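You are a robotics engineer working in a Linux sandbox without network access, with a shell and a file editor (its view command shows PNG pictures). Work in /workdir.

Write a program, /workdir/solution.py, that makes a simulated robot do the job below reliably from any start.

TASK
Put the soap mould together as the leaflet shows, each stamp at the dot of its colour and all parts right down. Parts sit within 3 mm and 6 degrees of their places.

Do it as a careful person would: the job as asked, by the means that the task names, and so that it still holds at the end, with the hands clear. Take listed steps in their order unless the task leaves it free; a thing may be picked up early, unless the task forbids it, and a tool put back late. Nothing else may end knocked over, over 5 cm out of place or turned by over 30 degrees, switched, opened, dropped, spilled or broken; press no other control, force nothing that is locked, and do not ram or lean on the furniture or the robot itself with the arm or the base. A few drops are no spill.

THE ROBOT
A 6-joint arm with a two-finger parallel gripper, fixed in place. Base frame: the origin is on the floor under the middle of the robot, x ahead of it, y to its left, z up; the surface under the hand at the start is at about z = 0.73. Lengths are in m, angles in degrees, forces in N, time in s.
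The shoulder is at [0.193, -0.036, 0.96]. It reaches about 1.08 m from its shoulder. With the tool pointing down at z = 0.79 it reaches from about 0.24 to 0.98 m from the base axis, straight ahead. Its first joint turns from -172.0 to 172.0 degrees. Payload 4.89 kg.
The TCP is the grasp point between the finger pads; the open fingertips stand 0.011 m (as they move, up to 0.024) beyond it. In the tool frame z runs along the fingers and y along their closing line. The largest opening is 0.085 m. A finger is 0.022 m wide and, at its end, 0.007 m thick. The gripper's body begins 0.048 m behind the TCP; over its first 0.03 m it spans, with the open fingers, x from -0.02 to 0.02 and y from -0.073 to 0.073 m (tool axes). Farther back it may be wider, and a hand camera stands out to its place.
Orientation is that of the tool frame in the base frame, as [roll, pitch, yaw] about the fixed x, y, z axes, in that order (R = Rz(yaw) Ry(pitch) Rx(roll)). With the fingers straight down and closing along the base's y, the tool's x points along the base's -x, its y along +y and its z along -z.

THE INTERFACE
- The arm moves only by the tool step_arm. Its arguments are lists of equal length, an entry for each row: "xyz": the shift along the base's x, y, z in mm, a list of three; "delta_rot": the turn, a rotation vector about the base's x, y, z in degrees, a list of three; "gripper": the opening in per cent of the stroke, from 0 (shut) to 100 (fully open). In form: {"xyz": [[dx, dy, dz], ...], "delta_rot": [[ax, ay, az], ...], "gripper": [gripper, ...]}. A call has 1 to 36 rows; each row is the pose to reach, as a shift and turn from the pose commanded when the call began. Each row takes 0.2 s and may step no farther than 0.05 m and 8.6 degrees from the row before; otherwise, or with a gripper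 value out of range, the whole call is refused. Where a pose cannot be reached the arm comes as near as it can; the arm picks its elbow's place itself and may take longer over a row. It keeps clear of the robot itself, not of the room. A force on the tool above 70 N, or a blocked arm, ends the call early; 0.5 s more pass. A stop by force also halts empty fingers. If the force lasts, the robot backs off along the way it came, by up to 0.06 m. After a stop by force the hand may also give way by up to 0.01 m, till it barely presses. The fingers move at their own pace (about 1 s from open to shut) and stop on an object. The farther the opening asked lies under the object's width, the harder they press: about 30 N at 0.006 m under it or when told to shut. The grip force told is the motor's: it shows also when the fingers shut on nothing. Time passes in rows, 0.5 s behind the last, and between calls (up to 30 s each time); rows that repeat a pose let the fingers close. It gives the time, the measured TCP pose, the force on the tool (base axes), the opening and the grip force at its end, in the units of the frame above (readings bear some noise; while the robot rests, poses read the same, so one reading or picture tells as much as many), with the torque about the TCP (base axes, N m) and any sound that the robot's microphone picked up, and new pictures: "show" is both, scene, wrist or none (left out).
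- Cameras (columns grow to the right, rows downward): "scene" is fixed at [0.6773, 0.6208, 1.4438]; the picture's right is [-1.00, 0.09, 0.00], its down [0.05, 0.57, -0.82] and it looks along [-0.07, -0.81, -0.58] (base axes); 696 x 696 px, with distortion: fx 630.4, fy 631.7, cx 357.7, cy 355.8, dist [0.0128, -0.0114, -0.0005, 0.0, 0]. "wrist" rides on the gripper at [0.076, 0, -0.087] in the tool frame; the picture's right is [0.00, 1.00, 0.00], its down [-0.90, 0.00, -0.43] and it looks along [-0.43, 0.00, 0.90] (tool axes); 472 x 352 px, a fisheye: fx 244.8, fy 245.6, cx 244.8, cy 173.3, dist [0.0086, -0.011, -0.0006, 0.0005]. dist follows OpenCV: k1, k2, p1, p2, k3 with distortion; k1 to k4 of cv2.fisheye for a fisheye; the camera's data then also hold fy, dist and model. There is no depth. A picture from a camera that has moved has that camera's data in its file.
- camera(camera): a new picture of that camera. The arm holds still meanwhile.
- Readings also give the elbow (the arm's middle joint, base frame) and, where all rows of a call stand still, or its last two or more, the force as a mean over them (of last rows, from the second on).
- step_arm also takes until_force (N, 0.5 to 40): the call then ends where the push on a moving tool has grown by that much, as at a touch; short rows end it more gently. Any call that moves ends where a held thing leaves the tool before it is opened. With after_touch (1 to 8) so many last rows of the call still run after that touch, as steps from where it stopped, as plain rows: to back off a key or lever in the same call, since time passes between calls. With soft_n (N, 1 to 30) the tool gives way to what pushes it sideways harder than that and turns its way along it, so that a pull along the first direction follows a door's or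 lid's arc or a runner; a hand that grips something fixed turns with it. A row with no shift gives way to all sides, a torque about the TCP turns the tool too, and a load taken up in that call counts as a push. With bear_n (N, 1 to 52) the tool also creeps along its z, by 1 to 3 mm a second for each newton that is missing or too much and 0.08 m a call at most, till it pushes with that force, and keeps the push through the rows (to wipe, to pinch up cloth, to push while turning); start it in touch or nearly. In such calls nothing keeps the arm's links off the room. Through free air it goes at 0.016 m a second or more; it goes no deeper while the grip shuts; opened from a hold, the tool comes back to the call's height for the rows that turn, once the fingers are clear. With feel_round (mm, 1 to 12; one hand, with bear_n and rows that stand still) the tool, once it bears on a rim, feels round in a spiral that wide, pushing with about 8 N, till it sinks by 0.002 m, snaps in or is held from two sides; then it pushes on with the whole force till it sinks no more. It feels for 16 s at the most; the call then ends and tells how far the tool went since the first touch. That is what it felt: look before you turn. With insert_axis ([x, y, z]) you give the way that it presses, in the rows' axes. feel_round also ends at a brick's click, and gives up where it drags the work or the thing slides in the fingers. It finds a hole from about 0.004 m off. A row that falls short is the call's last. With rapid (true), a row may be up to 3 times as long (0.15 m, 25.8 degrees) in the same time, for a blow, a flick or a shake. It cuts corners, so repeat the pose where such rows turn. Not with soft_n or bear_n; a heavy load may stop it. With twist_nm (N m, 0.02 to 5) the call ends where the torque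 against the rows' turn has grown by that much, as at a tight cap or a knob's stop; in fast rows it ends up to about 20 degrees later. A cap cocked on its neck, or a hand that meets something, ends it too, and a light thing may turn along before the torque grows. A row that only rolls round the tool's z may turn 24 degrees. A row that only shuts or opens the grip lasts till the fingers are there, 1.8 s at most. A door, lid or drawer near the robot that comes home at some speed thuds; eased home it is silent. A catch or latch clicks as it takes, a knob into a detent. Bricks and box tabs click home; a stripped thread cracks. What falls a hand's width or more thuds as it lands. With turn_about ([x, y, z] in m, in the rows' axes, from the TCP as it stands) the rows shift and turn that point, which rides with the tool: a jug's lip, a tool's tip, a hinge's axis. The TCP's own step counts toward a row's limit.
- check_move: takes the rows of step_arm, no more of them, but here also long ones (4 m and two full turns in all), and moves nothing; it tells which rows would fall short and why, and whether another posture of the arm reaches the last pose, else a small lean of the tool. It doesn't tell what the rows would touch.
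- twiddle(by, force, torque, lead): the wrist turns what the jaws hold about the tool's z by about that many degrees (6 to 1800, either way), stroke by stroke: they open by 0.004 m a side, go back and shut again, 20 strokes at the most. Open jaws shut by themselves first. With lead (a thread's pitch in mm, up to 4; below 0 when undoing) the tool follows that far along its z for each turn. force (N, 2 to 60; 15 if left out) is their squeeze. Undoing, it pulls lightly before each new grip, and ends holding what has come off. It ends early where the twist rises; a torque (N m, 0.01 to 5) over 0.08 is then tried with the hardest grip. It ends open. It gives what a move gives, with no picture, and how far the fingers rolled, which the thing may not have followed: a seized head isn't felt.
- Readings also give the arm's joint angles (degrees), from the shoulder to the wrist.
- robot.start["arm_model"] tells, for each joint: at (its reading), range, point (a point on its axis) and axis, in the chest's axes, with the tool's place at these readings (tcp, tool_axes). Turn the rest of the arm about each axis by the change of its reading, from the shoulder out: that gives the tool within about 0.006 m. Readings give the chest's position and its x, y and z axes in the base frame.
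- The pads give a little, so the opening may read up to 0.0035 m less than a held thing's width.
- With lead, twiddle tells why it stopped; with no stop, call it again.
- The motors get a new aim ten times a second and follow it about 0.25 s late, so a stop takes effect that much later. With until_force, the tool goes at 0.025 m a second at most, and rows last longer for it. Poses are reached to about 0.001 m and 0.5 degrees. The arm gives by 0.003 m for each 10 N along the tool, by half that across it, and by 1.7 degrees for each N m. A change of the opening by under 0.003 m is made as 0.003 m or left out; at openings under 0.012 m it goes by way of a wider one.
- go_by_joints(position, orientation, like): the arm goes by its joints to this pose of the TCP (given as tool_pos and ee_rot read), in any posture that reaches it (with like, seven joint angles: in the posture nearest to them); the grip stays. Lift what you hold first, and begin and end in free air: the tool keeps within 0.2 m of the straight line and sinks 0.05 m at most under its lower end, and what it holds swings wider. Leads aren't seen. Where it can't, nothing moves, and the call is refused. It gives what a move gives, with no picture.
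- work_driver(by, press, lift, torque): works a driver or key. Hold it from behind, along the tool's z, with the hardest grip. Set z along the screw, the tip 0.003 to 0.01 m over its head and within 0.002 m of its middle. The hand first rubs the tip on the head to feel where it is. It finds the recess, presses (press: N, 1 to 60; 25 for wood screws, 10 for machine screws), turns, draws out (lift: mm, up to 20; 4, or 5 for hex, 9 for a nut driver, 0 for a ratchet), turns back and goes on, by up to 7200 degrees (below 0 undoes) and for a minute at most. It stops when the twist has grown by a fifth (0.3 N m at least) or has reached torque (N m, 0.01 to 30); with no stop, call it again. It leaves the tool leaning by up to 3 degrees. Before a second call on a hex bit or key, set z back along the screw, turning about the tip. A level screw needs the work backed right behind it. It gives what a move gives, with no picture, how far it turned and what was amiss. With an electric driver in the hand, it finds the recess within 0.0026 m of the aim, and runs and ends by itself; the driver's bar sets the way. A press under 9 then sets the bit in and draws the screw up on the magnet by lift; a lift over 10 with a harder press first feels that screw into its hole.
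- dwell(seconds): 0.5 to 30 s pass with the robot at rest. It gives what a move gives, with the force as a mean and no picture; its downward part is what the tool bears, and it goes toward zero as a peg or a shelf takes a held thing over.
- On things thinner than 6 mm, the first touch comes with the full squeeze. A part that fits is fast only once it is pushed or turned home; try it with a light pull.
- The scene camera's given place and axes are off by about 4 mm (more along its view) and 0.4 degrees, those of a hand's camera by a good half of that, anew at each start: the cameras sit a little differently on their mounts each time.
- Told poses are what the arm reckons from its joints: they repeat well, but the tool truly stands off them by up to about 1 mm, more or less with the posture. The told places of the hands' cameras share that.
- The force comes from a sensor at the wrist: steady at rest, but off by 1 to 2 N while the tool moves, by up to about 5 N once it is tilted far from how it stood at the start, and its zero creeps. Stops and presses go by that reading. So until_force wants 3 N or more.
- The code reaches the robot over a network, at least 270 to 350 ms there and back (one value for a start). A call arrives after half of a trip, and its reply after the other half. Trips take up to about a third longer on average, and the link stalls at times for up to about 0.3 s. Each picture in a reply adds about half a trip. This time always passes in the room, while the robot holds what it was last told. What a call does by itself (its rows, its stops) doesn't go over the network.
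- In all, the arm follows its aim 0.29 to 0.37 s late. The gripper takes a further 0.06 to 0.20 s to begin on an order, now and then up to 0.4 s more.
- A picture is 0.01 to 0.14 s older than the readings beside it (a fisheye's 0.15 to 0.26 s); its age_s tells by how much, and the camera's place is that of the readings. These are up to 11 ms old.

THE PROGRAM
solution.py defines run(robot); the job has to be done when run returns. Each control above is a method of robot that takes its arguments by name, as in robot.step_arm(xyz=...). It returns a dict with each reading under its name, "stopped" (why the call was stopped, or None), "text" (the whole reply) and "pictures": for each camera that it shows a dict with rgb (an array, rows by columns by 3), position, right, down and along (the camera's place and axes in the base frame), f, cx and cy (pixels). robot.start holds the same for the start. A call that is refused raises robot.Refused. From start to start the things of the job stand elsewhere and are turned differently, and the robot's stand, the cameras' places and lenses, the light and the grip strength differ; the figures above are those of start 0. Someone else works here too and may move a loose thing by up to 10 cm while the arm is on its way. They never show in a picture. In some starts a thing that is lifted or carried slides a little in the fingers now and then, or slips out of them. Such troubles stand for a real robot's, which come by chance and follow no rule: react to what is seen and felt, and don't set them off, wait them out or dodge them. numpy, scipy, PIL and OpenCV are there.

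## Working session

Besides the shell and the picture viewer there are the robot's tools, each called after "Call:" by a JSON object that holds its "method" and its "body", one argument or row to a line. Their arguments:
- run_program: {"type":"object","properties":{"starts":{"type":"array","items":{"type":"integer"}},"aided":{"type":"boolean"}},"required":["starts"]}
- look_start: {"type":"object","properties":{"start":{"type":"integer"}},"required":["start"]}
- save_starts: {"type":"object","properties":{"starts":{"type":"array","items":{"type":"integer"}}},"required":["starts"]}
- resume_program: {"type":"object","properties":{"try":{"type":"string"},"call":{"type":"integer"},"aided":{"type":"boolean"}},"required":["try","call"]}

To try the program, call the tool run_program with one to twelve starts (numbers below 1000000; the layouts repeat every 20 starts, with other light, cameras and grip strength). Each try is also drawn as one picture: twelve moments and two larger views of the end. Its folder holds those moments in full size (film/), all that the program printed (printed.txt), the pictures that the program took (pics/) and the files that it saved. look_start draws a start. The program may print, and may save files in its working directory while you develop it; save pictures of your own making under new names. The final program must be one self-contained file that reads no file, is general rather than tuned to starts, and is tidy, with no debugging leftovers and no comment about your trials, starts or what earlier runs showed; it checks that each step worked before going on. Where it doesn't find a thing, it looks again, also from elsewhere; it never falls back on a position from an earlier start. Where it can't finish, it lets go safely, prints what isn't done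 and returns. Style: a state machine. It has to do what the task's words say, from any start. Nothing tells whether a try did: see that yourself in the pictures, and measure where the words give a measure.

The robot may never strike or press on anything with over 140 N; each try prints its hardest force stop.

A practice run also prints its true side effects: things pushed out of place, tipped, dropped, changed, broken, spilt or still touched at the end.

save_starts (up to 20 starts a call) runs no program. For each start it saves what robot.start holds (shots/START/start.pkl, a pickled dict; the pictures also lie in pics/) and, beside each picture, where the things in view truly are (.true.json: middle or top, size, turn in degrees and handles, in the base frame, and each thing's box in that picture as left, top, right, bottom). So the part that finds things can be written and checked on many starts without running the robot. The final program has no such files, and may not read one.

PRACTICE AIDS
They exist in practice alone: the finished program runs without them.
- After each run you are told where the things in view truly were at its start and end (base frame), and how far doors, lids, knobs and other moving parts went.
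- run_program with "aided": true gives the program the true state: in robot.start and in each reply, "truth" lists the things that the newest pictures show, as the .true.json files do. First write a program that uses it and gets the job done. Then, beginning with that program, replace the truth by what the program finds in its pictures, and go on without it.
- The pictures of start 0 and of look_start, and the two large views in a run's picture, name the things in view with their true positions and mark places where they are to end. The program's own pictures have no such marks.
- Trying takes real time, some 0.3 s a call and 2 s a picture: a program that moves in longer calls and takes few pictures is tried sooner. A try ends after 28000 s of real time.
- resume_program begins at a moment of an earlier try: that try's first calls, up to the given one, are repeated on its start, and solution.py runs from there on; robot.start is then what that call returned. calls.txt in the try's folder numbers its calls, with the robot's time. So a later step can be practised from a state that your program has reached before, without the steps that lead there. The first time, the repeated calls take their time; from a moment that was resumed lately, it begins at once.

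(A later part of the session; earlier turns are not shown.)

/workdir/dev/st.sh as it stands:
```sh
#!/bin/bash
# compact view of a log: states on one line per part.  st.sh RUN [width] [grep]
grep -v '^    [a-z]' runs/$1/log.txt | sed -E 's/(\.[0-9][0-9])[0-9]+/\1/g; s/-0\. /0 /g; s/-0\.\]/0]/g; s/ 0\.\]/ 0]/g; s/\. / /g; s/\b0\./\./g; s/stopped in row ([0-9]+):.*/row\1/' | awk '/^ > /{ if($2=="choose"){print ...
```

```bash
cd /workdir && bash dev/st.sh 021_start93 1100 "may not|slipped|divider"; bash dev/st.sh 021_start83 1300 "may not";  bash dev/st.sh 021_start89 1300 "may not"
```

```text
[choo 32] costs [2 2.4 2.1 2.6][insp 32]purple s inspect .85 [335 -567 740.] [-.05 -.14 .99] plan 2.0 seat lean [9 0] [pick 36] near [.61 1] near [.65 1] grip 42.0 42.2 [1.1 .3 0 -.1 -.6 0][lift 43][carr 45][line 48] bed .76 [-.3 .5 .2] bed .78 [0 -.3 -.1] line_up: the purple stamp slipped out of the fingers[reco 53][surv 54] bed .69 [.5 -.2 0] found 2 17
[choo 215] costs [13.7][insp 215]long w slots [.9 .86] [1911 1551.] -.15 inspect .68 [1032 50 738.] [0 1 0] plan 13.9 TABLE lean [45 45.] [pick 223] near [.63 .95] near [.55 .91] grip 45.0 44.8 [0 .8 -.1 -.1 -.1 -.2][lift 231][carr 233][set_ 236] down 1.0[insp 241]long w inspect .75 [598 -214 868.] [1 0 0] plan 4.7 seat lean [45 45.] [pick 246] near [.43 .89] near [.38 .89] grip 16.0 15.9 [-.3 .9 0 .7 0 .7][lift 252][carr 254] HELD .9 [7.2 0 7.5 0 4 0][line 257] bed .79 [.4 -.6 0] bed .75 [.1 .1 0][inse 261] HELD 5.9 [0 0 .1 0 4.7 -.1] bed .8 [0 0 0] in 12.2 [-4 -.3 .2] bed .79 [-.1 .1 0] in -.7 [.7 -.2 -.2][veri 269] bed .76 [.2 .3 0] slots [.67 .64] [767 751.] -.04 sits .57 [.47 0 .24] rival .68 [1.4 3.5 .46] col .84 verify: the long wall may not sit right[insp 276]long w bed .72 [-.4 .3 0] slots [.52 .51] [485 493.] -.01 sits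 .55 [.62 0 .07] rival .6 [2.41 4.07 .61] col .78
[choo 280] costs [2.2 2.2 2.1 2.2][insp 280]pin  inspect .69 [528 -605 778.] [0 0 1.] plan 2.3 seat lean [0 0] [pick 284] near [.37 .95] near [.49 .98] grip 16.8 16.6 [-.2 -.4 .3 0 -.5 .1][lift 290][carr 292][line 294] bed .67 [0 1.1 .1] bed .67 [0 -.3 -.1][inse 298] bed .68 [-.1 -.1 0] in 52.1 [.1 0 .3] bed .67 [.1 .2 0] in 52.3 [.7 -.4 -.2] bed .67 [.1 0 0] in 52.2 [.4 .5 -.3] bed .68 [-.1 0 0] in 51.9 [-.3 0 .3] bed .67 [.2 .1 0] in 51.9 [-.9 -2.2 .3] bed .67 [-.3 -.2 0] in 52.0 [-.6 -2.7 -.1] bed .67 [.5 0 0] in 51.9 [-1.5 -1.9 0] HELD 1.1 [0 0 -2 0 5.2 0] bed .68 [-.3 -.1 .1] in 54.2 [1.7 2.8 -.4] bed .67 [.2 -.1 0] in 53.3 [2.7 1.7 .2] bed .66 [-.2 .2 0] in 53.2 [1.5 2.2 .1] bed .67 [-.1 -.1 0] in 53.4 [2.7 -1.5 .1] bed .67 [.1 0 0] in 53.3 [2.9 -1.5 0] bed .66 [0 -.4 0] in 53.4 [-.9 .5 0] bed .66 [.3 .5 .1] in 53.4 [-2 1.7 0] bed .68 [-.4 -.1 0] in 53.5 [-1.3 -5.1 .1] bed .65 [0 -.1 -.1] in 23.4 [-2.7 -3.4 -.1] bed .62 [0 -.1 0] in 18.1 [-2.2 -4.1 -.1] bed .63 [-.1 .1 -.1] in 8.2 [-2.9 -4.4 .2][veri 359] bed .72 [.5 0 .1] sits .26 [.02 0 0] rival .58 [3.71 7.91 .26] col .81 ve
[choo 570] costs [.1 .1 .1][insp 570]divider  inspect .85 [540 -484 770.] [0 0 1.] plan .1 seat lean [0 0] [pick 574] near [.4 1] near [.32 1] grip 4.0 4.1 [0 .4 .3 .3 0 .5][lift 582][carr 584] carry: the divider slipped out of the fingers[reco 587][surv 587] bed .66 [0 1.1 .1] found 2 17
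[choo 612] costs [.3 .3 39.4][insp 612]divider  inspect .83 [446 -573 770.] [0 0 1.] plan .3 seat lean [0 0] [pick 616] near [.6 .99] near [.64 1] grip 4.0 4.1 [-.4 .5 -.4 .3 -.1 .2][lift 623][carr 625][line 627] bed .75 [-.1 -.6 0] bed .76 [-.2 -.2 0][inse 631] in .3 [1 .2 .2][veri 636] bed .73 [.3 0 -.1] sits .71 [.3 0 .4] rival .84 [.31 -.79 .63] col .31
[choo 643] costs [.1 39.3][insp 643]divider  inspect .86 [493 -529 770.] [0 0 1.] plan .1 seat lean [0 0] [pick 647] near [.56 .98] near [.68 1] grip 4.0 4.1 [-.2 .4 -.3 .1 .1 .5][lift 654] lift: the divider slipped out of the fingers[reco 657][surv 657] bed .69 [.3 .4 0] found 2 17
[choo 682] costs [.4 39.6][insp 682]divider  inspect .81 [494 -528 769.] [.06 0 1] plan .3 seat lean [4 0] [pick 686] near [.52 .98] near [.82 1] grip 4.0 4.1 [.5 0 .8 .2 -.7 -.3][lift 694][carr 696][line 698] bed .75 [0 .1 0] bed .7 [-.3 -.1 0][inse 702] in -.7 [0 .2 -.1][veri 707] bed .68 [.2 -.3 -.1] sits .63 [.43 0 .01] rival .79 [.65 -1.17 .38] col .45
[choo 714] costs [39.3][insp 714]divider  inspect .77 [547 -382 744.] [-.93 0 .36] plan 39.1 TABLE lean [21 0] [pick 718] near [.29 .99] near [.51 .86] grip 65.0 64.8 [-.4 .7 .5 -.3 1 -.3][lift 726][carr 728] carry: the divider slipped out of the fingers[reco 731][surv 731] bed .63 [.1 .1 0] found 2 17
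[choo 756] costs [42.4][insp 756]divider  inspect .81 [607 -288 748.] [-.92 .29 .26] plan 43.6 TABLE lean [23 0] [pick 760] near [.59 .99] near [.57 1] grip 65.0 64.8 [.3 .8 1 1.3 .4 -.2][lift 768] lift: the divider slipped out of the fingers[reco 771][surv 771] bed .7 [0 -.3 0] seat divider None .22 found 2 17
[choo 796] costs [41.7][insp 796]divider  inspect .82 [600 -279 733.] [-1 0 0] plan 41.3 TABLE lean [0 0] [pick 800] near [.45 1] near [.55 .98] grip 65.0 64.8 [.4 .1 -.4 .4 .1 -.5][lift 809][carr 811][set_ 814] down .8[insp 819]divider  inspect .79 [597 -213 732.] [-1 0 0] plan 32.4 seat lean [60 30.] [pick 825] near [.55 1] near [.52 .99] grip 24.0 25.9 [.1 .4 .1 -.2 -.1 .1][lift 833][carr 835][line 837] bed .71 [-.5 .7 -.2] bed .66 [-.1 .1 0][inse 841] bed .67 [.3 -.1 0] in 39.9 [-.5 1.6 .1] in 1.7 [.2 -1.3 -.3][veri 849] bed .72 [.5 .5 0] sits .82 [.22 0 .49] rival .86 [.51 -.27 .68] col .6

[choo 570] costs [.1 .1][insp 570]divider  inspect .82 [534 -547 770.] [0 0 1.] plan .1 seat lean [0 0] [pick 574] near [.7 .93] near [.67 .89] grip 4.0 4.1 [-.1 -.6 -.2 .2 -.2 -.2][lift 581][carr 583][line 585] held -1.0 [0 0 2.8 0 -.1 0] bed .72 [.5 .1 .2] held -.9 [0 0 2.8 0 -.1 0] bed .7 [-.4 0 0][inse 589] in 2.6 [.6 .3 -.1][veri 594] bed .69 [.2 0 -.1] sits .72 [.48 0 .62] rival .83 [1.15 2.76 .72] col .86 verify: the divider may not sit right[insp 601]divider  bed .7 [.6 -.8 0] sits .79 [.67 0 .13] rival .86 [.84 -.03 .32] col .8

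[choo 471] costs [.2][insp 471]divider  inspect .78 [454 -629 770.] [0 0 1.] plan .2 seat lean [0 0] [pick 475] near [.77 .93] near [.64 .9] grip 4.0 4.0 [.5 .6 -.4 -.2 0 .4][lift 482][carr 484][line 486] bed .75 [.2 .1 .1] bed .72 [0 -.1 0][inse 490] in .5 [.3 .6 0][veri 495] bed .71 [0 .2 0] sits .7 [.2 0 .33] rival .79 [.65 4.81 .13] col .78 verify: the divider may not sit right[insp 502]divider  bed .74 [.1 0 -.1] sits .88 [.05 0 .02] rival .88 [.26 .07 .18] col .72
```

```bash
cd /workdir && ls && wc -l src/*.py && ls dev | head -100
```

```text
__pycache__
dev
fake
pics
runs
shots
solution.py
src
start0
    97 src/a_geometry.py
   172 src/b_shapes.py
   342 src/c_sight.py
   191 src/d_arm.py
   106 src/e_kit.py
   328 src/f_find.py
   426 src/g_plan.py
   607 src/h_job.py
  2269 total
a.png
b.png
base.py
build.py
colours.pkl
colours.py
data.py
ed.py
eps.py
exp.sh
exp1.py
exp2.py
exp3.py
fake.py
geo.py
grips.pkl
hold_res0.pkl
hold_res1.pkl
hook.py
insp_020_start52.pkl
insp_020_start60.pkl
insp_020_start64.pkl
insp_020_start67.pkl
insp_020_start70.pkl
insp_020_start72.pkl
insp_020_start74.pkl
insp_020_start76.pkl
insp_020_start78.pkl
insp_020_start79.pkl
judge.py
layouts.pkl
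lev0.pkl
lev1.pkl
lib.py
logs.py
m0.png
m1.png
m2.png
m3.png
m4.png
meas.py
mk_holds.py
mk_insp.py
mklay.py
mont.py
mounts.pkl
off.py
p1.py
p2.py
p3.py
p4.py
p5.py
p6.py
restore.py
shape0.py
src_ctx4
src_ctx5
src_ctx6
src_ctx8
src_ctx9
st.sh
t1.py
t2.py
t_58.py
t_59.py
t_60.py
t_63.py
t_72.py
t_76.py
t_edge.py
t_find.py
t_first.py
t_grips.py
t_hold.py
t_hold2.py
t_hops.py
t_inl.py
t_ins.py
t_land.py
t_lay.py
t_lev.py
t_lev2.py
t_model.py
t_near.py
t_plan.py
t_slide.py
t_slips.py
t_table.py
t_twin.py
t_twin2.py
t_up.py
t_up2.py
t_up3.py
t_up4.py
t_up5.py
t_yoke.py
truths.txt
wallfits.pkl
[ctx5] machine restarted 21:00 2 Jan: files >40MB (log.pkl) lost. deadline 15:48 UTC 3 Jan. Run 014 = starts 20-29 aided
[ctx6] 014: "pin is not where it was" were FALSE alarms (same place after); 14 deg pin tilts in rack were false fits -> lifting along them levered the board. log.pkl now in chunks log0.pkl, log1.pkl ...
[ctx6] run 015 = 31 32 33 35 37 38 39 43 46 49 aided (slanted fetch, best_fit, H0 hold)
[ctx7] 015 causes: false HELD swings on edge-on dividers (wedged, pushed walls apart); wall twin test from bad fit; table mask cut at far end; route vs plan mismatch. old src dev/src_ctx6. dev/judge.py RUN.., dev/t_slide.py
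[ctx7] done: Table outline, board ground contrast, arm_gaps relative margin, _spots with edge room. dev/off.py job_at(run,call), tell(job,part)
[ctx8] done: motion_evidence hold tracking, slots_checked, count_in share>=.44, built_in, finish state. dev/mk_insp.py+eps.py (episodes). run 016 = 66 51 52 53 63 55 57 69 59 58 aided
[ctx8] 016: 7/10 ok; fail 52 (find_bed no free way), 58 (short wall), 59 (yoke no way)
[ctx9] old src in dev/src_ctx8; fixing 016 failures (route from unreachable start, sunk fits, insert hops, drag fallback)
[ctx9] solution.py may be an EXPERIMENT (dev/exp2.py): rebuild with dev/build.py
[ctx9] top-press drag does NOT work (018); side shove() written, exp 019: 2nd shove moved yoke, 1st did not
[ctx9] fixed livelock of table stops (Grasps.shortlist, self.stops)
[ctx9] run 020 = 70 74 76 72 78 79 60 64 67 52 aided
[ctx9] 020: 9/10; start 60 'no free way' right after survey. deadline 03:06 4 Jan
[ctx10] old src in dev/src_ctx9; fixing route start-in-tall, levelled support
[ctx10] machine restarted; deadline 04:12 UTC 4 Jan
[ctx10] done: route leaving, first-survey limit, levelled multi-start, yoke+stamp models refit
[ctx10] run 021 = 80 81 82 85 88 83 86 93 97 89 aided
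[ctx10] 021: 8/10; 82 yoke 12mm off but counted done; 86 pink stamp flung to floor at slip
[ctx10] solution.py may be an EXPERIMENT (dev/exp3.py): rebuild with dev/build.py
[ctx10] 86: stamp fell near table's front edge and toppled off (no fling) -> keep loads inland
```

```bash
cd /workdir && cat src/h_job.py
```

```text
# ---------------------------------------------------------------- the job

GUARD = 5.0                 # N: a push that ends a careful move
SEATED = (1.8, 1.7, 4.0)    # mm aside, mm too high, degrees: what counts as sitting in its seat
UNSEATED = (3.0, 3.0, 6.0)  # and what, seen from farther off, calls for a closer look
RAISED = (0, 2.5, 5, 8, 12, 16, 20, 25, 30, 36)     # heights at which a part may have got stuck
HOPS = ((0, 0), (2.5, 0), (-2.5, 0), (0, 2.5), (0, -2.5), (5, 0), (-5, 0))      # where a pin's hole is felt for
MOST_SETBACKS, MOST_IN_A_ROW = 45, 14
BED_COLOURS = ("bed", "wood", *STAMP_COLOURS)
RIGHT_THERE = (1, 1, 1, 1.5, 1.5, 1.5)
IN_ITS_SEAT = (1, 1, 1, 0.3, 0.3, 1)
RIGHT_DOWN = (0.3, 0.3, 0.001, 0.001, 0.001, 0.5)
IN_A_RACK = (1, 1, 0.1, 0.3, 0.3, 1)
ABOUT_THERE = (3, 3, 3, 5, 5, 5)


class Setback(Exception):
    """A step did not work out. It may name the state to go on with."""

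    def __init__(self, trouble, then=None):
        super().__init__(trouble)
        self.then = then


class Job:
    """The state machine. Each state is a method that does one step, checks it and returns the next state."""

    def __init__(self, robot):
        self.robot, self.arm, self.camera = robot, Arm(robot), Camera()
        self.sample = View(robot.start["pictures"]["wrist"], self.arm.tool, 85, self.camera)
        self.eye = inverse(self.arm.tool) @ self.sample.pose
        self.random = np.random.default_rng(0)
        self.bed = self.table = self.frame = None
        self.boards, self.loose, self.seats = [], [], []
        self.part = self.move = None        # the part in work and its planned transfer
        self.views = []                     # the latest views of it
        self.held = self.trace = None       # the part in the hand, in the tool frame, and its edges as last seen
        self.setbacks = self.in_a_row = 0   # in all, and since a part last went home
        self.misses = 0                     # setbacks with the present grip
        self.stops = 0                      # stops on the table since a part last went home

    def run(self):
        state = self.find_bed
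        while state:
            try:
                state = state()
            except (Setback, self.robot.Refused) as trouble:
                print(f"{state.__name__}: {trouble}")
                self.setbacks, self.in_a_row, self.misses = self.setbacks + 1, self.in_a_row + 1, self.misses + 1
                hopeful = self.setbacks < MOST_SETBACKS and self.in_a_row < MOST_IN_A_ROW
                state = (getattr(trouble, "then", None) or self.recover) if hopeful else self.finish

    # ------------------------------------------------ what is known

    @property
    def mould(self):
        return [self.bed] + [seat.part for seat in self.seats if seat.part] if self.bed else []

    @property
    def others(self):
        """Everything on the table but the part in work."""
        return [thing for thing in self.mould + self.boards + self.loose if thing is not self.part]

    @property
    def hand(self):
        return Hand(self.arm.opening, self.held)

    @property
    def load(self):
        """The held part where it is now."""
        return self.held.at(self.arm.tool @ self.held.pose)

    @property
    def target(self):
        """Where the held part is to go."""
        return self.move.seat.nearest(self.load, self.bed) if self.move.seat else self.move.target

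    def space(self, *more):
        return Space(self.arm.model, self.table, self.others + list(more))

    def open_seats(self, part=None):
        """The empty seats of the leaflet's current step that the part fits."""
        empty = [seat for seat in self.seats if not seat.part]
        return [seat for seat in empty if seat.step == empty[0].step
                and (part is None or part.is_a(seat.shape, seat.colour))]

    def planner(self):
        return Planner(self.space(), self.bed, self.open_seats(self.part), 0.7 * self.in_a_row, self.random)

    def tool_for(self, height, aside=(0, 0, 0)):
        """The tool pose that holds the part so high over its target, and so far aside along the base axes."""
        return moved(self.target, UP * height + aside) @ inverse(self.held.pose)

    def still_to_go(self):
        """How high the held part's worst corner is over its target."""
        points = corners(self.part.shape.bounds)
        return np.max((apply(self.load.pose, points) - apply(self.target, points))[:, 2])

    def on_mould(self, thing):
        return np.all(abs(apply(inverse(self.bed.pose), thing.centre)[:2]) < BED.size[:2] / 2)

    def in_hole(self, part):
        """Whether the part is a pin with its head over a hole of the rack or of the mould."""
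        holes = self.racked(PIN) + [self.bed.pose @ seat.place for seat in self.seats if seat.shape is PIN]
        offsets = apply(part.pose, PIN_HEAD) - apply_each(np.array(holes), PIN_HEAD[None])[:, 0]
        return part.shape is PIN and np.any((np.linalg.norm(offsets[:, :2], axis=1) < 6) & (offsets[:, 2] > -4))

    def racked(self, shape):
        """The poses in which the racks hold such parts."""
        return [board.pose @ place for owner, place in RACK_PLACES
                for board in self.boards if board.shape is STAMP_BOARD and owner is shape]

    def built_in(self, seat):
        """Whether later parts hold the seat's part in, so that it is not to be taken out again."""
        return (seat.shape in (STAMP, LONG_WALL, SHORT_WALL)
                and any(other.part and other.step > seat.step for other in self.seats))

    def count_in(self):
        """Counts the part in work as done if the latest views show it in an open seat, and nowhere better."""
        part, others = self.part, self.others
        seat = next((seat for seat in self.open_seats(part) if seat.misfit(part, self.bed)[0] < 12), None)
        if not seat:
            return False
        home = seat.nearest(part, self.bed)
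        if part.shape is LONG_WALL and not self.built_in(seat):
            wall = slots_checked(part.at(home), self.views, others)
            if seat.misfit(wall, self.bed)[2] > 90:
                part.pose = wall.pose
                return False
        raised = [moved(home, UP * height) for height in RAISED if height <= KINDS[part.shape].entry]
        tipped = [home @ twin for twin in KINDS[part.shape].twins if part.colour != "wood"]
        down = best_fit(part, [home], self.views, others, RIGHT_DOWN)
        rival = best_fit(part, [part.pose, *raised, *tipped], self.views, others, IN_ITS_SEAT)
        if DEBUG: print('   sits', round(down[0], 2), seat.misfit(part.at(down[1]), self.bed), 'rival', round(rival[0], 2), seat.misfit(part.at(rival[1]), self.bed), 'col', round(colour_share(part.at(down[1]), self.views, others)[0], 2))
        share, part.pose = rival if rival[0] > down[0] + 0.06 else down
        seat.askew = share < 0.44 or any(seat.misfit(part, self.bed) > np.add(SEATED, 0.15 * min(self.in_a_row, 5)))
        if colour_share(part, self.views, others)[0] < 0.1 or seat.askew and not self.built_in(seat):
            return False
        part.pose = home
        self.loose.remove(part)
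        seat.part, self.part, self.in_a_row, self.stops = part, None, 0, 0
        return True

    # ------------------------------------------------ moving

    def expect(self, arrived, trouble):
        """Raises a setback if the held part is gone or a move ended early."""
        self.check_grip()
        if not arrived:
            raise Setback(f"{trouble} ({self.arm.stopped or 'out of reach'})")

    def check_grip(self):
        if self.held and self.arm.opening < self.move.width - 2.2:
            self.held = None
            self.arm.set_jaws(self.move.width + 6)
            raise Setback(f"the {self.part.name} slipped out of the fingers")

    def rise(self, floor=OVERHEAD):
        """Lifts the hand till all of it and its load are above the floor."""
        tool = self.arm.tool
        lift = floor - self.hand.least(lowest, tool[None])[0]
        if lift > 1:
            self.arm.go(self.space().raised(tool, tool[2, 3] + lift, self.hand), step=25)
            self.expect(self.arm.tool[2, 3] > tool[2, 3] + lift - 10, "stopped while rising")

    def travel(self, goal):
        """Goes to the goal over everything, and feels its way down where it ends among things."""
        lying = [self.part] if self.part and not self.held else []
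        path = self.space(*lying).route(self.arm.tool, goal, self.hand)
        if path is None:
            self.rise(OVERHEAD + 30 * min(self.in_a_row, 5))
            raise Setback("no free way")
        high = np.flatnonzero(self.hand.least(lowest, path) > OVERHEAD - 14)
        split = high[-1] + 1 if len(high) else 0
        self.expect(self.arm.follow(path[:split]), "stopped on the way")
        self.expect(self.arm.run(path[split:], until_force=GUARD + 1), "touched something on the way down")

    def descend(self):
        """Lowers the held part slowly, straight down, till it touches."""
        self.arm.go(moved(self.arm.tool, -UP * max(self.still_to_go() + 4, 2)), step=1, until_force=GUARD)
        self.check_grip()

    def wiggle(self, radius, offset):
        """Presses the held part down lightly and moves it round in a spiral, till it drops off what it stands on."""
        tool = self.tool_for((self.load.centre - self.held.at(self.target).centre)[2], offset)
        frame, steps = shift(*self.load.centre), np.arange(1, 37)
        reach = np.interp(steps, (0, 4, 28, 33, 36), (0, 0.4, 1, 1, 0)) * radius
        yaw = min(1.5, 70 * radius / self.part.shape.size[:2].max()) * np.sin(steps * np.pi / 3)
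        press = np.minimum(steps, 2.2 if self.part.shape is PIN else 3)
        self.arm.run([frame @ shift(r * np.sin(a), r * np.cos(a), -z) @ turn("z", angle) @ inverse(frame) @ tool
                      for r, a, z, angle in zip(reach, steps * np.pi / 4, press, yaw)])
        self.check_grip()

    def open_hand(self):
        if self.arm.jaws < 85 and not self.held:
            self.rise()
            self.arm.set_jaws(85)

    def let_go(self, play):
        self.part.pose, self.held = self.load.pose, None
        self.arm.set_jaws(max(self.move.width, self.arm.opening) + play)
        clear = self.arm.tool @ shift(z=-APPROACH)
        self.arm.go(clear, step=12)
        self.expect(gap_between(self.arm.tool, clear)[0] < APPROACH / 3, "stopped while drawing back")

    # ------------------------------------------------ looking

    def look(self):
        picture = self.robot.camera(camera="wrist")["pictures"]["wrist"]
        view = View(picture, self.arm.tool, self.arm.opening, self.camera)
        self.arm.tool = view.told @ inverse(self.eye)
        return view

    def outlooks(self, space, points, aims, distance):
        self.open_hand()
        outlooks = Outlooks(space, self.hand, self.sample, self.eye, points, aims, distance, self.random)
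        if not len(outlooks.tools):
            raise Setback("no place to look from")
        return outlooks

    def look_from(self, tool):
        self.travel(tool)
        view = self.look()
        if self.held:
            view.leave_out(self.load)
        return view

    def look_at(self, thing, distance=185, spins=(None, None)):
        """Views of a thing from different sides."""
        skin = apply(thing.pose, thing.shape.skin)
        points = self.random.choice(skin[skin[:, 2] >= np.median(skin[:, 2])], 24)
        hiding = [other for other in self.others if other is not thing]
        outlooks = self.outlooks(Space(self.arm.model, self.table, hiding), points, [points.mean(0)], distance)
        return [self.look_from(outlooks.pick(self.arm.tool, spin)) for spin in spins]

    def look_round(self, count):
        """Views that together cover the table."""
        points = apply(self.frame, grid(box(1300, (-300, 260), 20), 45))
        if self.table:
            points = points[self.table.read(self.table.inside, points) > 0]
        outlooks = self.outlooks(self.space(), points, apply(self.frame, grid(box(1200, (-250, 150), 0), 100)), 330)
        if not self.table:      # it is not known yet what stands behind the bed
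            hands = apply_each(inverse(self.frame) @ outlooks.tools, corners(hand_boxes(85)))
            outlooks.worth[hands[..., 1].max(1) > 190] = 0
        tools = [outlooks.pick(self.arm.tool, 0) for _ in range(count)]
        tools.sort(key=lambda tool: apply(inverse(self.frame), tool[:3, 3])[0])
        if gap_between(tools[0], self.arm.tool)[0] > gap_between(tools[-1], self.arm.tool)[0]:
            tools.reverse()
        return [self.look_from(tool) for tool in tools]

    def follow_bed(self, views, others, slack=LEVEL):
        """Refines the place of the bed with all that sits on it; says whether the views bear it out."""
        if not views:
            return False
        group = [thing.at(thing.pose) for thing in self.mould]
        align(group, views, others, (8, *NEAR), slack)
        shares, counts = np.array([edge_share(thing, views, [*others, *(t for t in group if t is not thing)])
                                   for thing in group]).T
        if DEBUG: print('   bed', round(shares @ counts / max(counts.sum(), 1), 2), (to_twist(inverse(self.bed.pose) @ group[0].pose) * [1, 1, 1, 57, 57, 57])[[0, 1, 5]].round(1))
        if shares @ counts < max(0.38 * counts.sum(), 40):
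            return False
        for thing, refined in zip(self.mould, group):
            thing.pose = refined.pose
        return True

    def locate_bed(self, views):
        """Follows the bed, or looks for it anew if it has been moved, with all that sits on it."""
        if self.follow_bed(views_of(self.bed, views), []):
            return
        place = flat_places(BED, BED_COLOURS, views, Plan(self.bed.pose, 720, 600, 4))[0][1]
        place = min((place @ half for half in HALF_TURNS), key=lambda p: gap_between(p, self.bed.pose)[1])
        motion = place @ inverse(self.bed.pose)
        for thing in self.mould:
            thing.pose = motion @ thing.pose
        if not self.follow_bed(views_of(self.bed, views), []):
            for thing in self.mould:
                thing.pose = inverse(motion) @ thing.pose
            raise Setback("the bed is not seen clearly")

    def measure_part(self, reaches, slack):
        """Fits the part in work to the latest views of it; says how well they bear it out."""
        part, others = self.part, self.others
        align([part], self.views, others, reaches, slack)
        settled = righted(part, part.pose[:3, 2], self.views, others) if self.in_hole(part) else None
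        part.pose = (settled or levelled(part, self.views, others)).pose
        return credit(part, self.views, others)

    def follow_part(self):
        """Makes sure with a new view that the part in work lies where it did, and refines its pose."""
        self.views.append(self.look())
        if DEBUG: print('   near', np.array([edge_share(self.part, self.views[-1:], self.others)[0], colour_share(self.part, self.views[-1:], self.others)[0]]))
< truncated lines 292-318 >
...t sit right")
                self.loose.append(seat.part)
                seat.part, seat.doubts = None, seat.doubts + 1

    def gather(self, search, shape, colour, count, earlier):
        """Adds the things of one sort to the loose ones: those that lie as expected, then those found anew."""
        racked = [(Thing(shape, colour, place), IN_A_RACK) for place in self.racked(shape)]
        earlier = [thing for thing in earlier if thing.is_a(shape, colour)]
        expected = racked + [(thing, ABOUT_THERE) for thing in earlier]
        while sum(thing.is_a(shape, colour) for thing in self.mould + self.loose) < count:
            if expected:
                thing, slack = expected.pop(0)
                found = confirmed(thing, search.views, self.others, slack)
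            elif not (found := search.find(shape, colour, self.others)):
                if not earlier:
                    return
                thing = earlier.pop()       # not seen from afar: worth a look from near by
                found = None if is_known(thing, self.others) else thing
            self.loose += [found] if found else []

    # ------------------------------------------------ states

    def find_bed(self):
        self.bed = None
        for bearing in np.roll((-45, 0, -85, 45, 90), -self.in_a_row):
            around = turn("z", bearing)
            view = self.look_from(around @ shift(520, 0, 1080) @ turn("y", -22) @ DOWN)
            plan = Plan(around @ shift(700, 0, TABLE_Z), 900, 1200, 6)
            score, place = flat_places(BED, BED_COLOURS, [view], plan)[0]
            if DEBUG: print('   bed', round(score, 2))
            if score > 0.55:
                self.bed = Thing(BED, "bed", place)
                return self.calibrate
        raise Setback("the mould bed is not in sight")

    def calibrate(self):
        """Learns the camera's colour cast and its place on its mount from the bed, and reads the dots."""
        bed = self.bed
        self.frame = max((bed.pose @ half for half in HALF_TURNS), key=lambda p: p[:2, 1] @ p[:2, 3])
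        views = self.look_at(bed, 230, spins=(-100, 0, 100))
        beside = apply(self.frame, np.vstack([grid(box(280, y, 0), 6) for y in ((-170, -85), (85, 120))]))
        self.camera.balance(np.median(np.vstack([view.colours(beside) for view in views]), 0))
        self.camera.mount = np.eye(4)
        bed.pose = flat_places(BED, BED_COLOURS, views, Plan(self.frame, 600, 420, 3))[0][1]
        align([bed], views, (), (12, 8, 6, 5, 4, 3, 3, 2, 2, 1.5, 1.5), LEVEL, calibrate=True)
        bed.pose = max((bed.pose @ half for half in HALF_TURNS), key=lambda p: read_dots(bed.at(p), views))
        align([bed], views, (), (2, 1.5, 1.5), LEVEL, calibrate=True)
        likeness, dots = read_dots(bed, views)
        if DEBUG: print('   cal', np.array([credit(bed, [view], ()) for view in views]), round(likeness, 2), to_twist(self.camera.mount)[:3], self.camera.grey)
        if min(credit(bed, [view], ()) for view in views) < 0.4 or likeness < 0.8:
            raise Setback("the bed is not seen clearly")
        self.seats = leaflet(dots)
        return self.survey

    def survey(self):
        """Finds the bed, the boards and all loose parts anew."""
        self.part = None
        views = self.look_round(10 if self.table else 12)
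        if self.table:
            views += self.look_at(self.bed, 250)
        self.table = self.table or Table(self.frame, views)
        self.locate_bed(views)
        earlier, self.loose = self.loose, []
        self.boards = find_boards(views, self.table, self.mould)
        search = Search(views, self.table, self.random)
        for shape, colour, count in KIT:
            self.gather(search, shape, colour, count, earlier)
        if not any(map(self.on_mould, self.loose)):
            self.check_seats(views)
        if DEBUG: print('   found', len(self.boards), len(self.mould) - 1 + len(self.loose))
        return self.choose

    def choose(self):
        """Takes up the part of the leaflet's current step that is easiest, or else one that lies on the mould."""
        if not self.open_seats():
            return self.final_check
        wanted = [part for part in self.loose if self.open_seats(part)]
        if not wanted:
            raise Setback(f"no {self.open_seats()[0].name} is in sight")
        costs = []
        for part in wanted:
            self.part = part
            move = self.planner().first_move(part)
            costs.append((move.cost if move else 99) - 100 * self.on_mould(part))
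        if DEBUG: print('   costs', np.array(costs).round(1))
        self.part = wanted[np.argmin(costs)]
        return self.inspect

    def inspect(self):
        """Measures the part from near by and plans its transfer."""
        part, before = self.part, self.part.at(self.part.pose)
        self.views = self.look_at(part)
        if self.on_mould(part):
            self.follow_bed(self.views, [part], (5, 5, 0.001, 0.001, 0.001, 3))
            if self.count_in():
                return self.choose
        align([part], self.views, self.others, (8, 6, *NEAR), ABOUT_THERE)
        if not self.move or np.any(np.array(gap_between(part.pose, self.move.target)) > 12):
            if part.colour == "wood" and part.pose[2, 2] < 0.7:     # only its chamfer tells which way is up
                self.views += self.look_at(part, 135)
            part.pose = best_twin(levelled(part, self.views, self.others), self.views, self.others).pose
            if part.shape is LONG_WALL:
                part.pose = slots_checked(part, self.views, self.others).pose
        worth = self.measure_part((1.5,), RIGHT_THERE)
        if worth < 0.5 and not self.on_mould(part) or worth < 0.3:
            if DEBUG: print('   POOR', round(worth, 2))
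            self.views += self.look_at(part, 230)
            found = Search(self.views, self.table, self.random).find(part.shape, part.colour, self.others)
            if found and credit(found, self.views, self.others) > self.measure_part(NEAR, ABOUT_THERE):
                part.pose = found.pose
            worth = self.measure_part(NEAR, ABOUT_THERE)
        if DEBUG: print('   inspect', round(worth, 2), part.centre.round(), part.pose[2, :3])
        if self.count_in():
            return self.choose
        if worth < 0.25:
            self.loose.remove(part)
            self.part = None
            raise Setback(f"the {part.name} is not where it was")
        if np.linalg.norm(part.heart - before.heart) > 20:
            raise Setback(f"the {part.name} has been moved")
        self.move = self.planner().first_move(part)
        if not self.move:
            raise Setback(f"no way to take the {part.name} as it lies", then=self.shove)
        if DEBUG: print('   plan', round(self.move.cost, 1), 'seat' if self.move.seat else 'TABLE', 'lean', np.degrees(np.arccos(-(np.array([part.pose, self.move.target]) @ self.move.grasp)[:, 2, 2].clip(-1, 1))).round(), self.move.slant or '')
        return self.pick

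    def shove(self):
        """Pushes a part that cannot be gripped out into the open, with the shut fingers."""
        push = self.planner().shove(self.part)
        if not push:
            raise Setback(f"no way to push the {self.part.name} free")
        self.rise()
        self.arm.set_jaws(0)
        self.travel(push[0])
        self.arm.go(push[1], step=2, until_force=GUARD + 2)
        self.arm.go(push[0], step=10)
        self.rise()
        return self.survey

    def pick(self):
        part, move, arm = self.part, self.move, self.arm
        self.rise()
        arm.set_jaws(move.opening)
        self.travel(part.pose @ move.grasp @ shift(z=-APPROACH))
        self.follow_part()
        grasp = part.pose @ move.grasp
        lined_up = grasp @ shift(z=5 - APPROACH)
        arm.run([*straight(arm.tool, lined_up, 10), *straight(lined_up, grasp, 4)], until_force=GUARD)
        self.expect(gap_between(arm.tool, grasp)[0] < 2.5, "the fingers did not get there")
        self.follow_part()
        self.trace = traced(part, self.views[-1], self.others)
        missed = to_twist(inverse(arm.tool) @ part.pose @ move.grasp)
        arm.set_jaws(0)
        if DEBUG: print('   grip', move.width, round(arm.opening, 1), (missed * [1, 1, 1, 57, 57, 57]).round(1))
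        if not -1.2 < arm.opening - move.width < 1.6 + 0.4 * abs(move.slant):
            arm.set_jaws(move.opening)
            raise Setback(f"the fingers did not close on the {part.name}")
        self.held, self.misses = part.at(from_twist(missed * (1, 0, 1, 0, 1, 0)) @ inverse(move.grasp)), 0
        return self.lift

    def lift(self):
        slotted = self.part.shape in (PIN, DIVIDER) and self.part.pose[2, 2] > 0.9
        way = self.part.pose[:3, 2] * 35 if slotted else UP * 18
        self.expect(self.arm.go(moved(self.arm.tool, way), step=5, until_force=20), "the part does not come up")
        self.rise()
        if self.move.slant:         # the jaws may have turned the part square to them
            self.follow_hold(np.linspace(0, self.move.slant, int(abs(self.move.slant) / 4) + 1))
            self.move.grasp = inverse(self.held.pose)
        return self.carry

    def carry(self):
        """Checks how the part sits in the fingers and brings it over the place where it goes."""
        view = self.follow_hold()
        self.trace = traced(self.load, view, ())
        grasp, move = inverse(self.held.pose), self.move
        if self.misses or gap_between(grasp, move.grasp)[1] > 5:
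            planner, grasps = self.planner(), [Grasps(grasp[None], np.zeros(1), move.width, move.opening)]
            move = (planner.plan(self.part, grasps, least_stops=int(self.misses >= 2))
                    or planner.anywhere(self.load, grasps))
            if not move:
                raise Setback(f"no place to put the {self.part.name} down")
            self.move = move
        kind = KINDS[self.part.shape]
        if not move.seat:
            self.travel(moved(move.target, UP * (20 + 10 * self.misses)) @ grasp)
            return self.set_down
        self.travel(moved(move.target, UP * (kind.entry + 30)) @ grasp)
        return self.line_up

    def set_down(self):
        """Stands the part on the table, to be taken anew."""
        self.follow_hold()
        if self.arm.go(self.tool_for(6), step=4, until_force=GUARD):
            self.descend()
        if DEBUG: print('   down', round(self.still_to_go(), 1))
        self.expect(self.still_to_go() < 7 + 10 * self.misses, "the place is not free")
        self.let_go(16)
        self.stops += 1
        if self.stops > 4:
            raise Setback(f"the {self.part.name} is still not ready for its seat", then=self.inspect)
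        return self.inspect

    def line_up(self):
        """Lines the part up with its seat by sight."""
        kind = KINDS[self.part.shape]
        for height in (kind.entry + 9, kind.entry + 3.5):
            if not self.follow_both():
                raise Setback("the bed is not where it was", then=self.refind_bed)
            berth = self.target[:3, :3] @ kind.berth
            self.expect(self.arm.run(straight(self.arm.tool, self.tool_for(height + 2, berth), 5)
                                     + [self.tool_for(height, berth)], until_force=GUARD), "the way down is not free")
        return self.insert

    def insert(self):
        """Lowers the part into its seat. It works it off a ledge, and feels round for a hole that it misses."""
        entry, pin = KINDS[self.part.shape].entry, self.part.shape is PIN
        home = 1.2 if entry < 10 else 5
        across = unit(np.cross(self.arm.tool[:3, 1], UP))
        for along, aside in HOPS if pin else HOPS[:1]:
            offset = along * across + aside * np.cross(UP, across)
            self.arm.run([self.tool_for(entry + 3, offset)] * 2)
            for radius in (2, 2.8, 3.5, 0):
                self.descend()
                if entry < 10 or self.still_to_go() > home:
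                    self.follow_both()
                if DEBUG: print('   in', round(self.still_to_go(), 1), (to_twist(inverse(self.target) @ self.load.pose) * [1, 1, 1, 57, 57, 57])[[0, 1, 5]].round(1))
                if self.still_to_go() < (home if radius else max(3.2, entry - 12)):
                    self.let_go(6)
                    return self.verify
                if not radius or pin and self.still_to_go() > entry - 1 and radius > 2:
                    break
                self.wiggle(radius, offset)
            self.expect(self.arm.go(moved(self.arm.tool, UP * (entry + 3 - min(self.still_to_go(), entry))), step=4),
                        "stopped while rising")
        self.misses += 1        # so that it is put down and gripped anew
        raise Setback(f"the {self.part.name} does not go into its seat")

    def verify(self):
        """Makes sure from several sides that the part has stayed right down in its seat."""
        part = self.part
        self.views = [self.look(), *self.look_at(part)]
        self.follow_bed(self.views, [part], (2, 2, 0.001, 0.001, 0.001, 1))
        if not self.count_in():
            raise Setback(f"the {part.name} may not sit right", then=self.inspect)
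        return self.choose

    def final_check(self):
        self.part = None
        views = self.look_at(self.bed, 250, spins=(None,) * 4)
        self.locate_bed(views)
        self.check_seats(views)
        if self.open_seats():
            raise Setback("the mould may not be complete", then=self.choose)
        return self.finish

    def refind_bed(self):
        """Looks for the bed, with the part in the hand."""
        self.rise()
        self.locate_bed(self.look_at(self.bed, 280))
        self.misses = min(self.misses, 1) if self.in_a_row < 4 else self.misses
        return self.carry

    def recover(self):
        """Gets the hand clear after a setback and takes up the work again."""
        if self.held and self.misses > 3:
            self.abandon()
        self.rise()
        if self.held:
            return self.carry
        return self.survey if self.seats else self.find_bed

    def abandon(self):
        """Lowers the held part onto whatever is under it and lets go."""
        drop = lowest(self.load.pose[None], self.part.shape.solids)[0] - TABLE_Z
        self.arm.go(moved(self.arm.tool, -UP * (drop + 2)), step=3, until_force=GUARD)
        self.let_go(10)

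    def finish(self):
        """Lets go of anything still held, gets the hand clear and reports."""
        with contextlib.suppress(Setback, self.robot.Refused):
            if self.held:
                self.abandon()
            self.rise(OVERHEAD + 80)
        faults = [seat.name for seat in self.seats if not seat.part or seat.askew] if self.seats else ["all of it"]
        print("Not done: " + ", ".join(faults) if faults else "The mould is put together.")
        return None


def run(robot):
    Job(robot).run()
```

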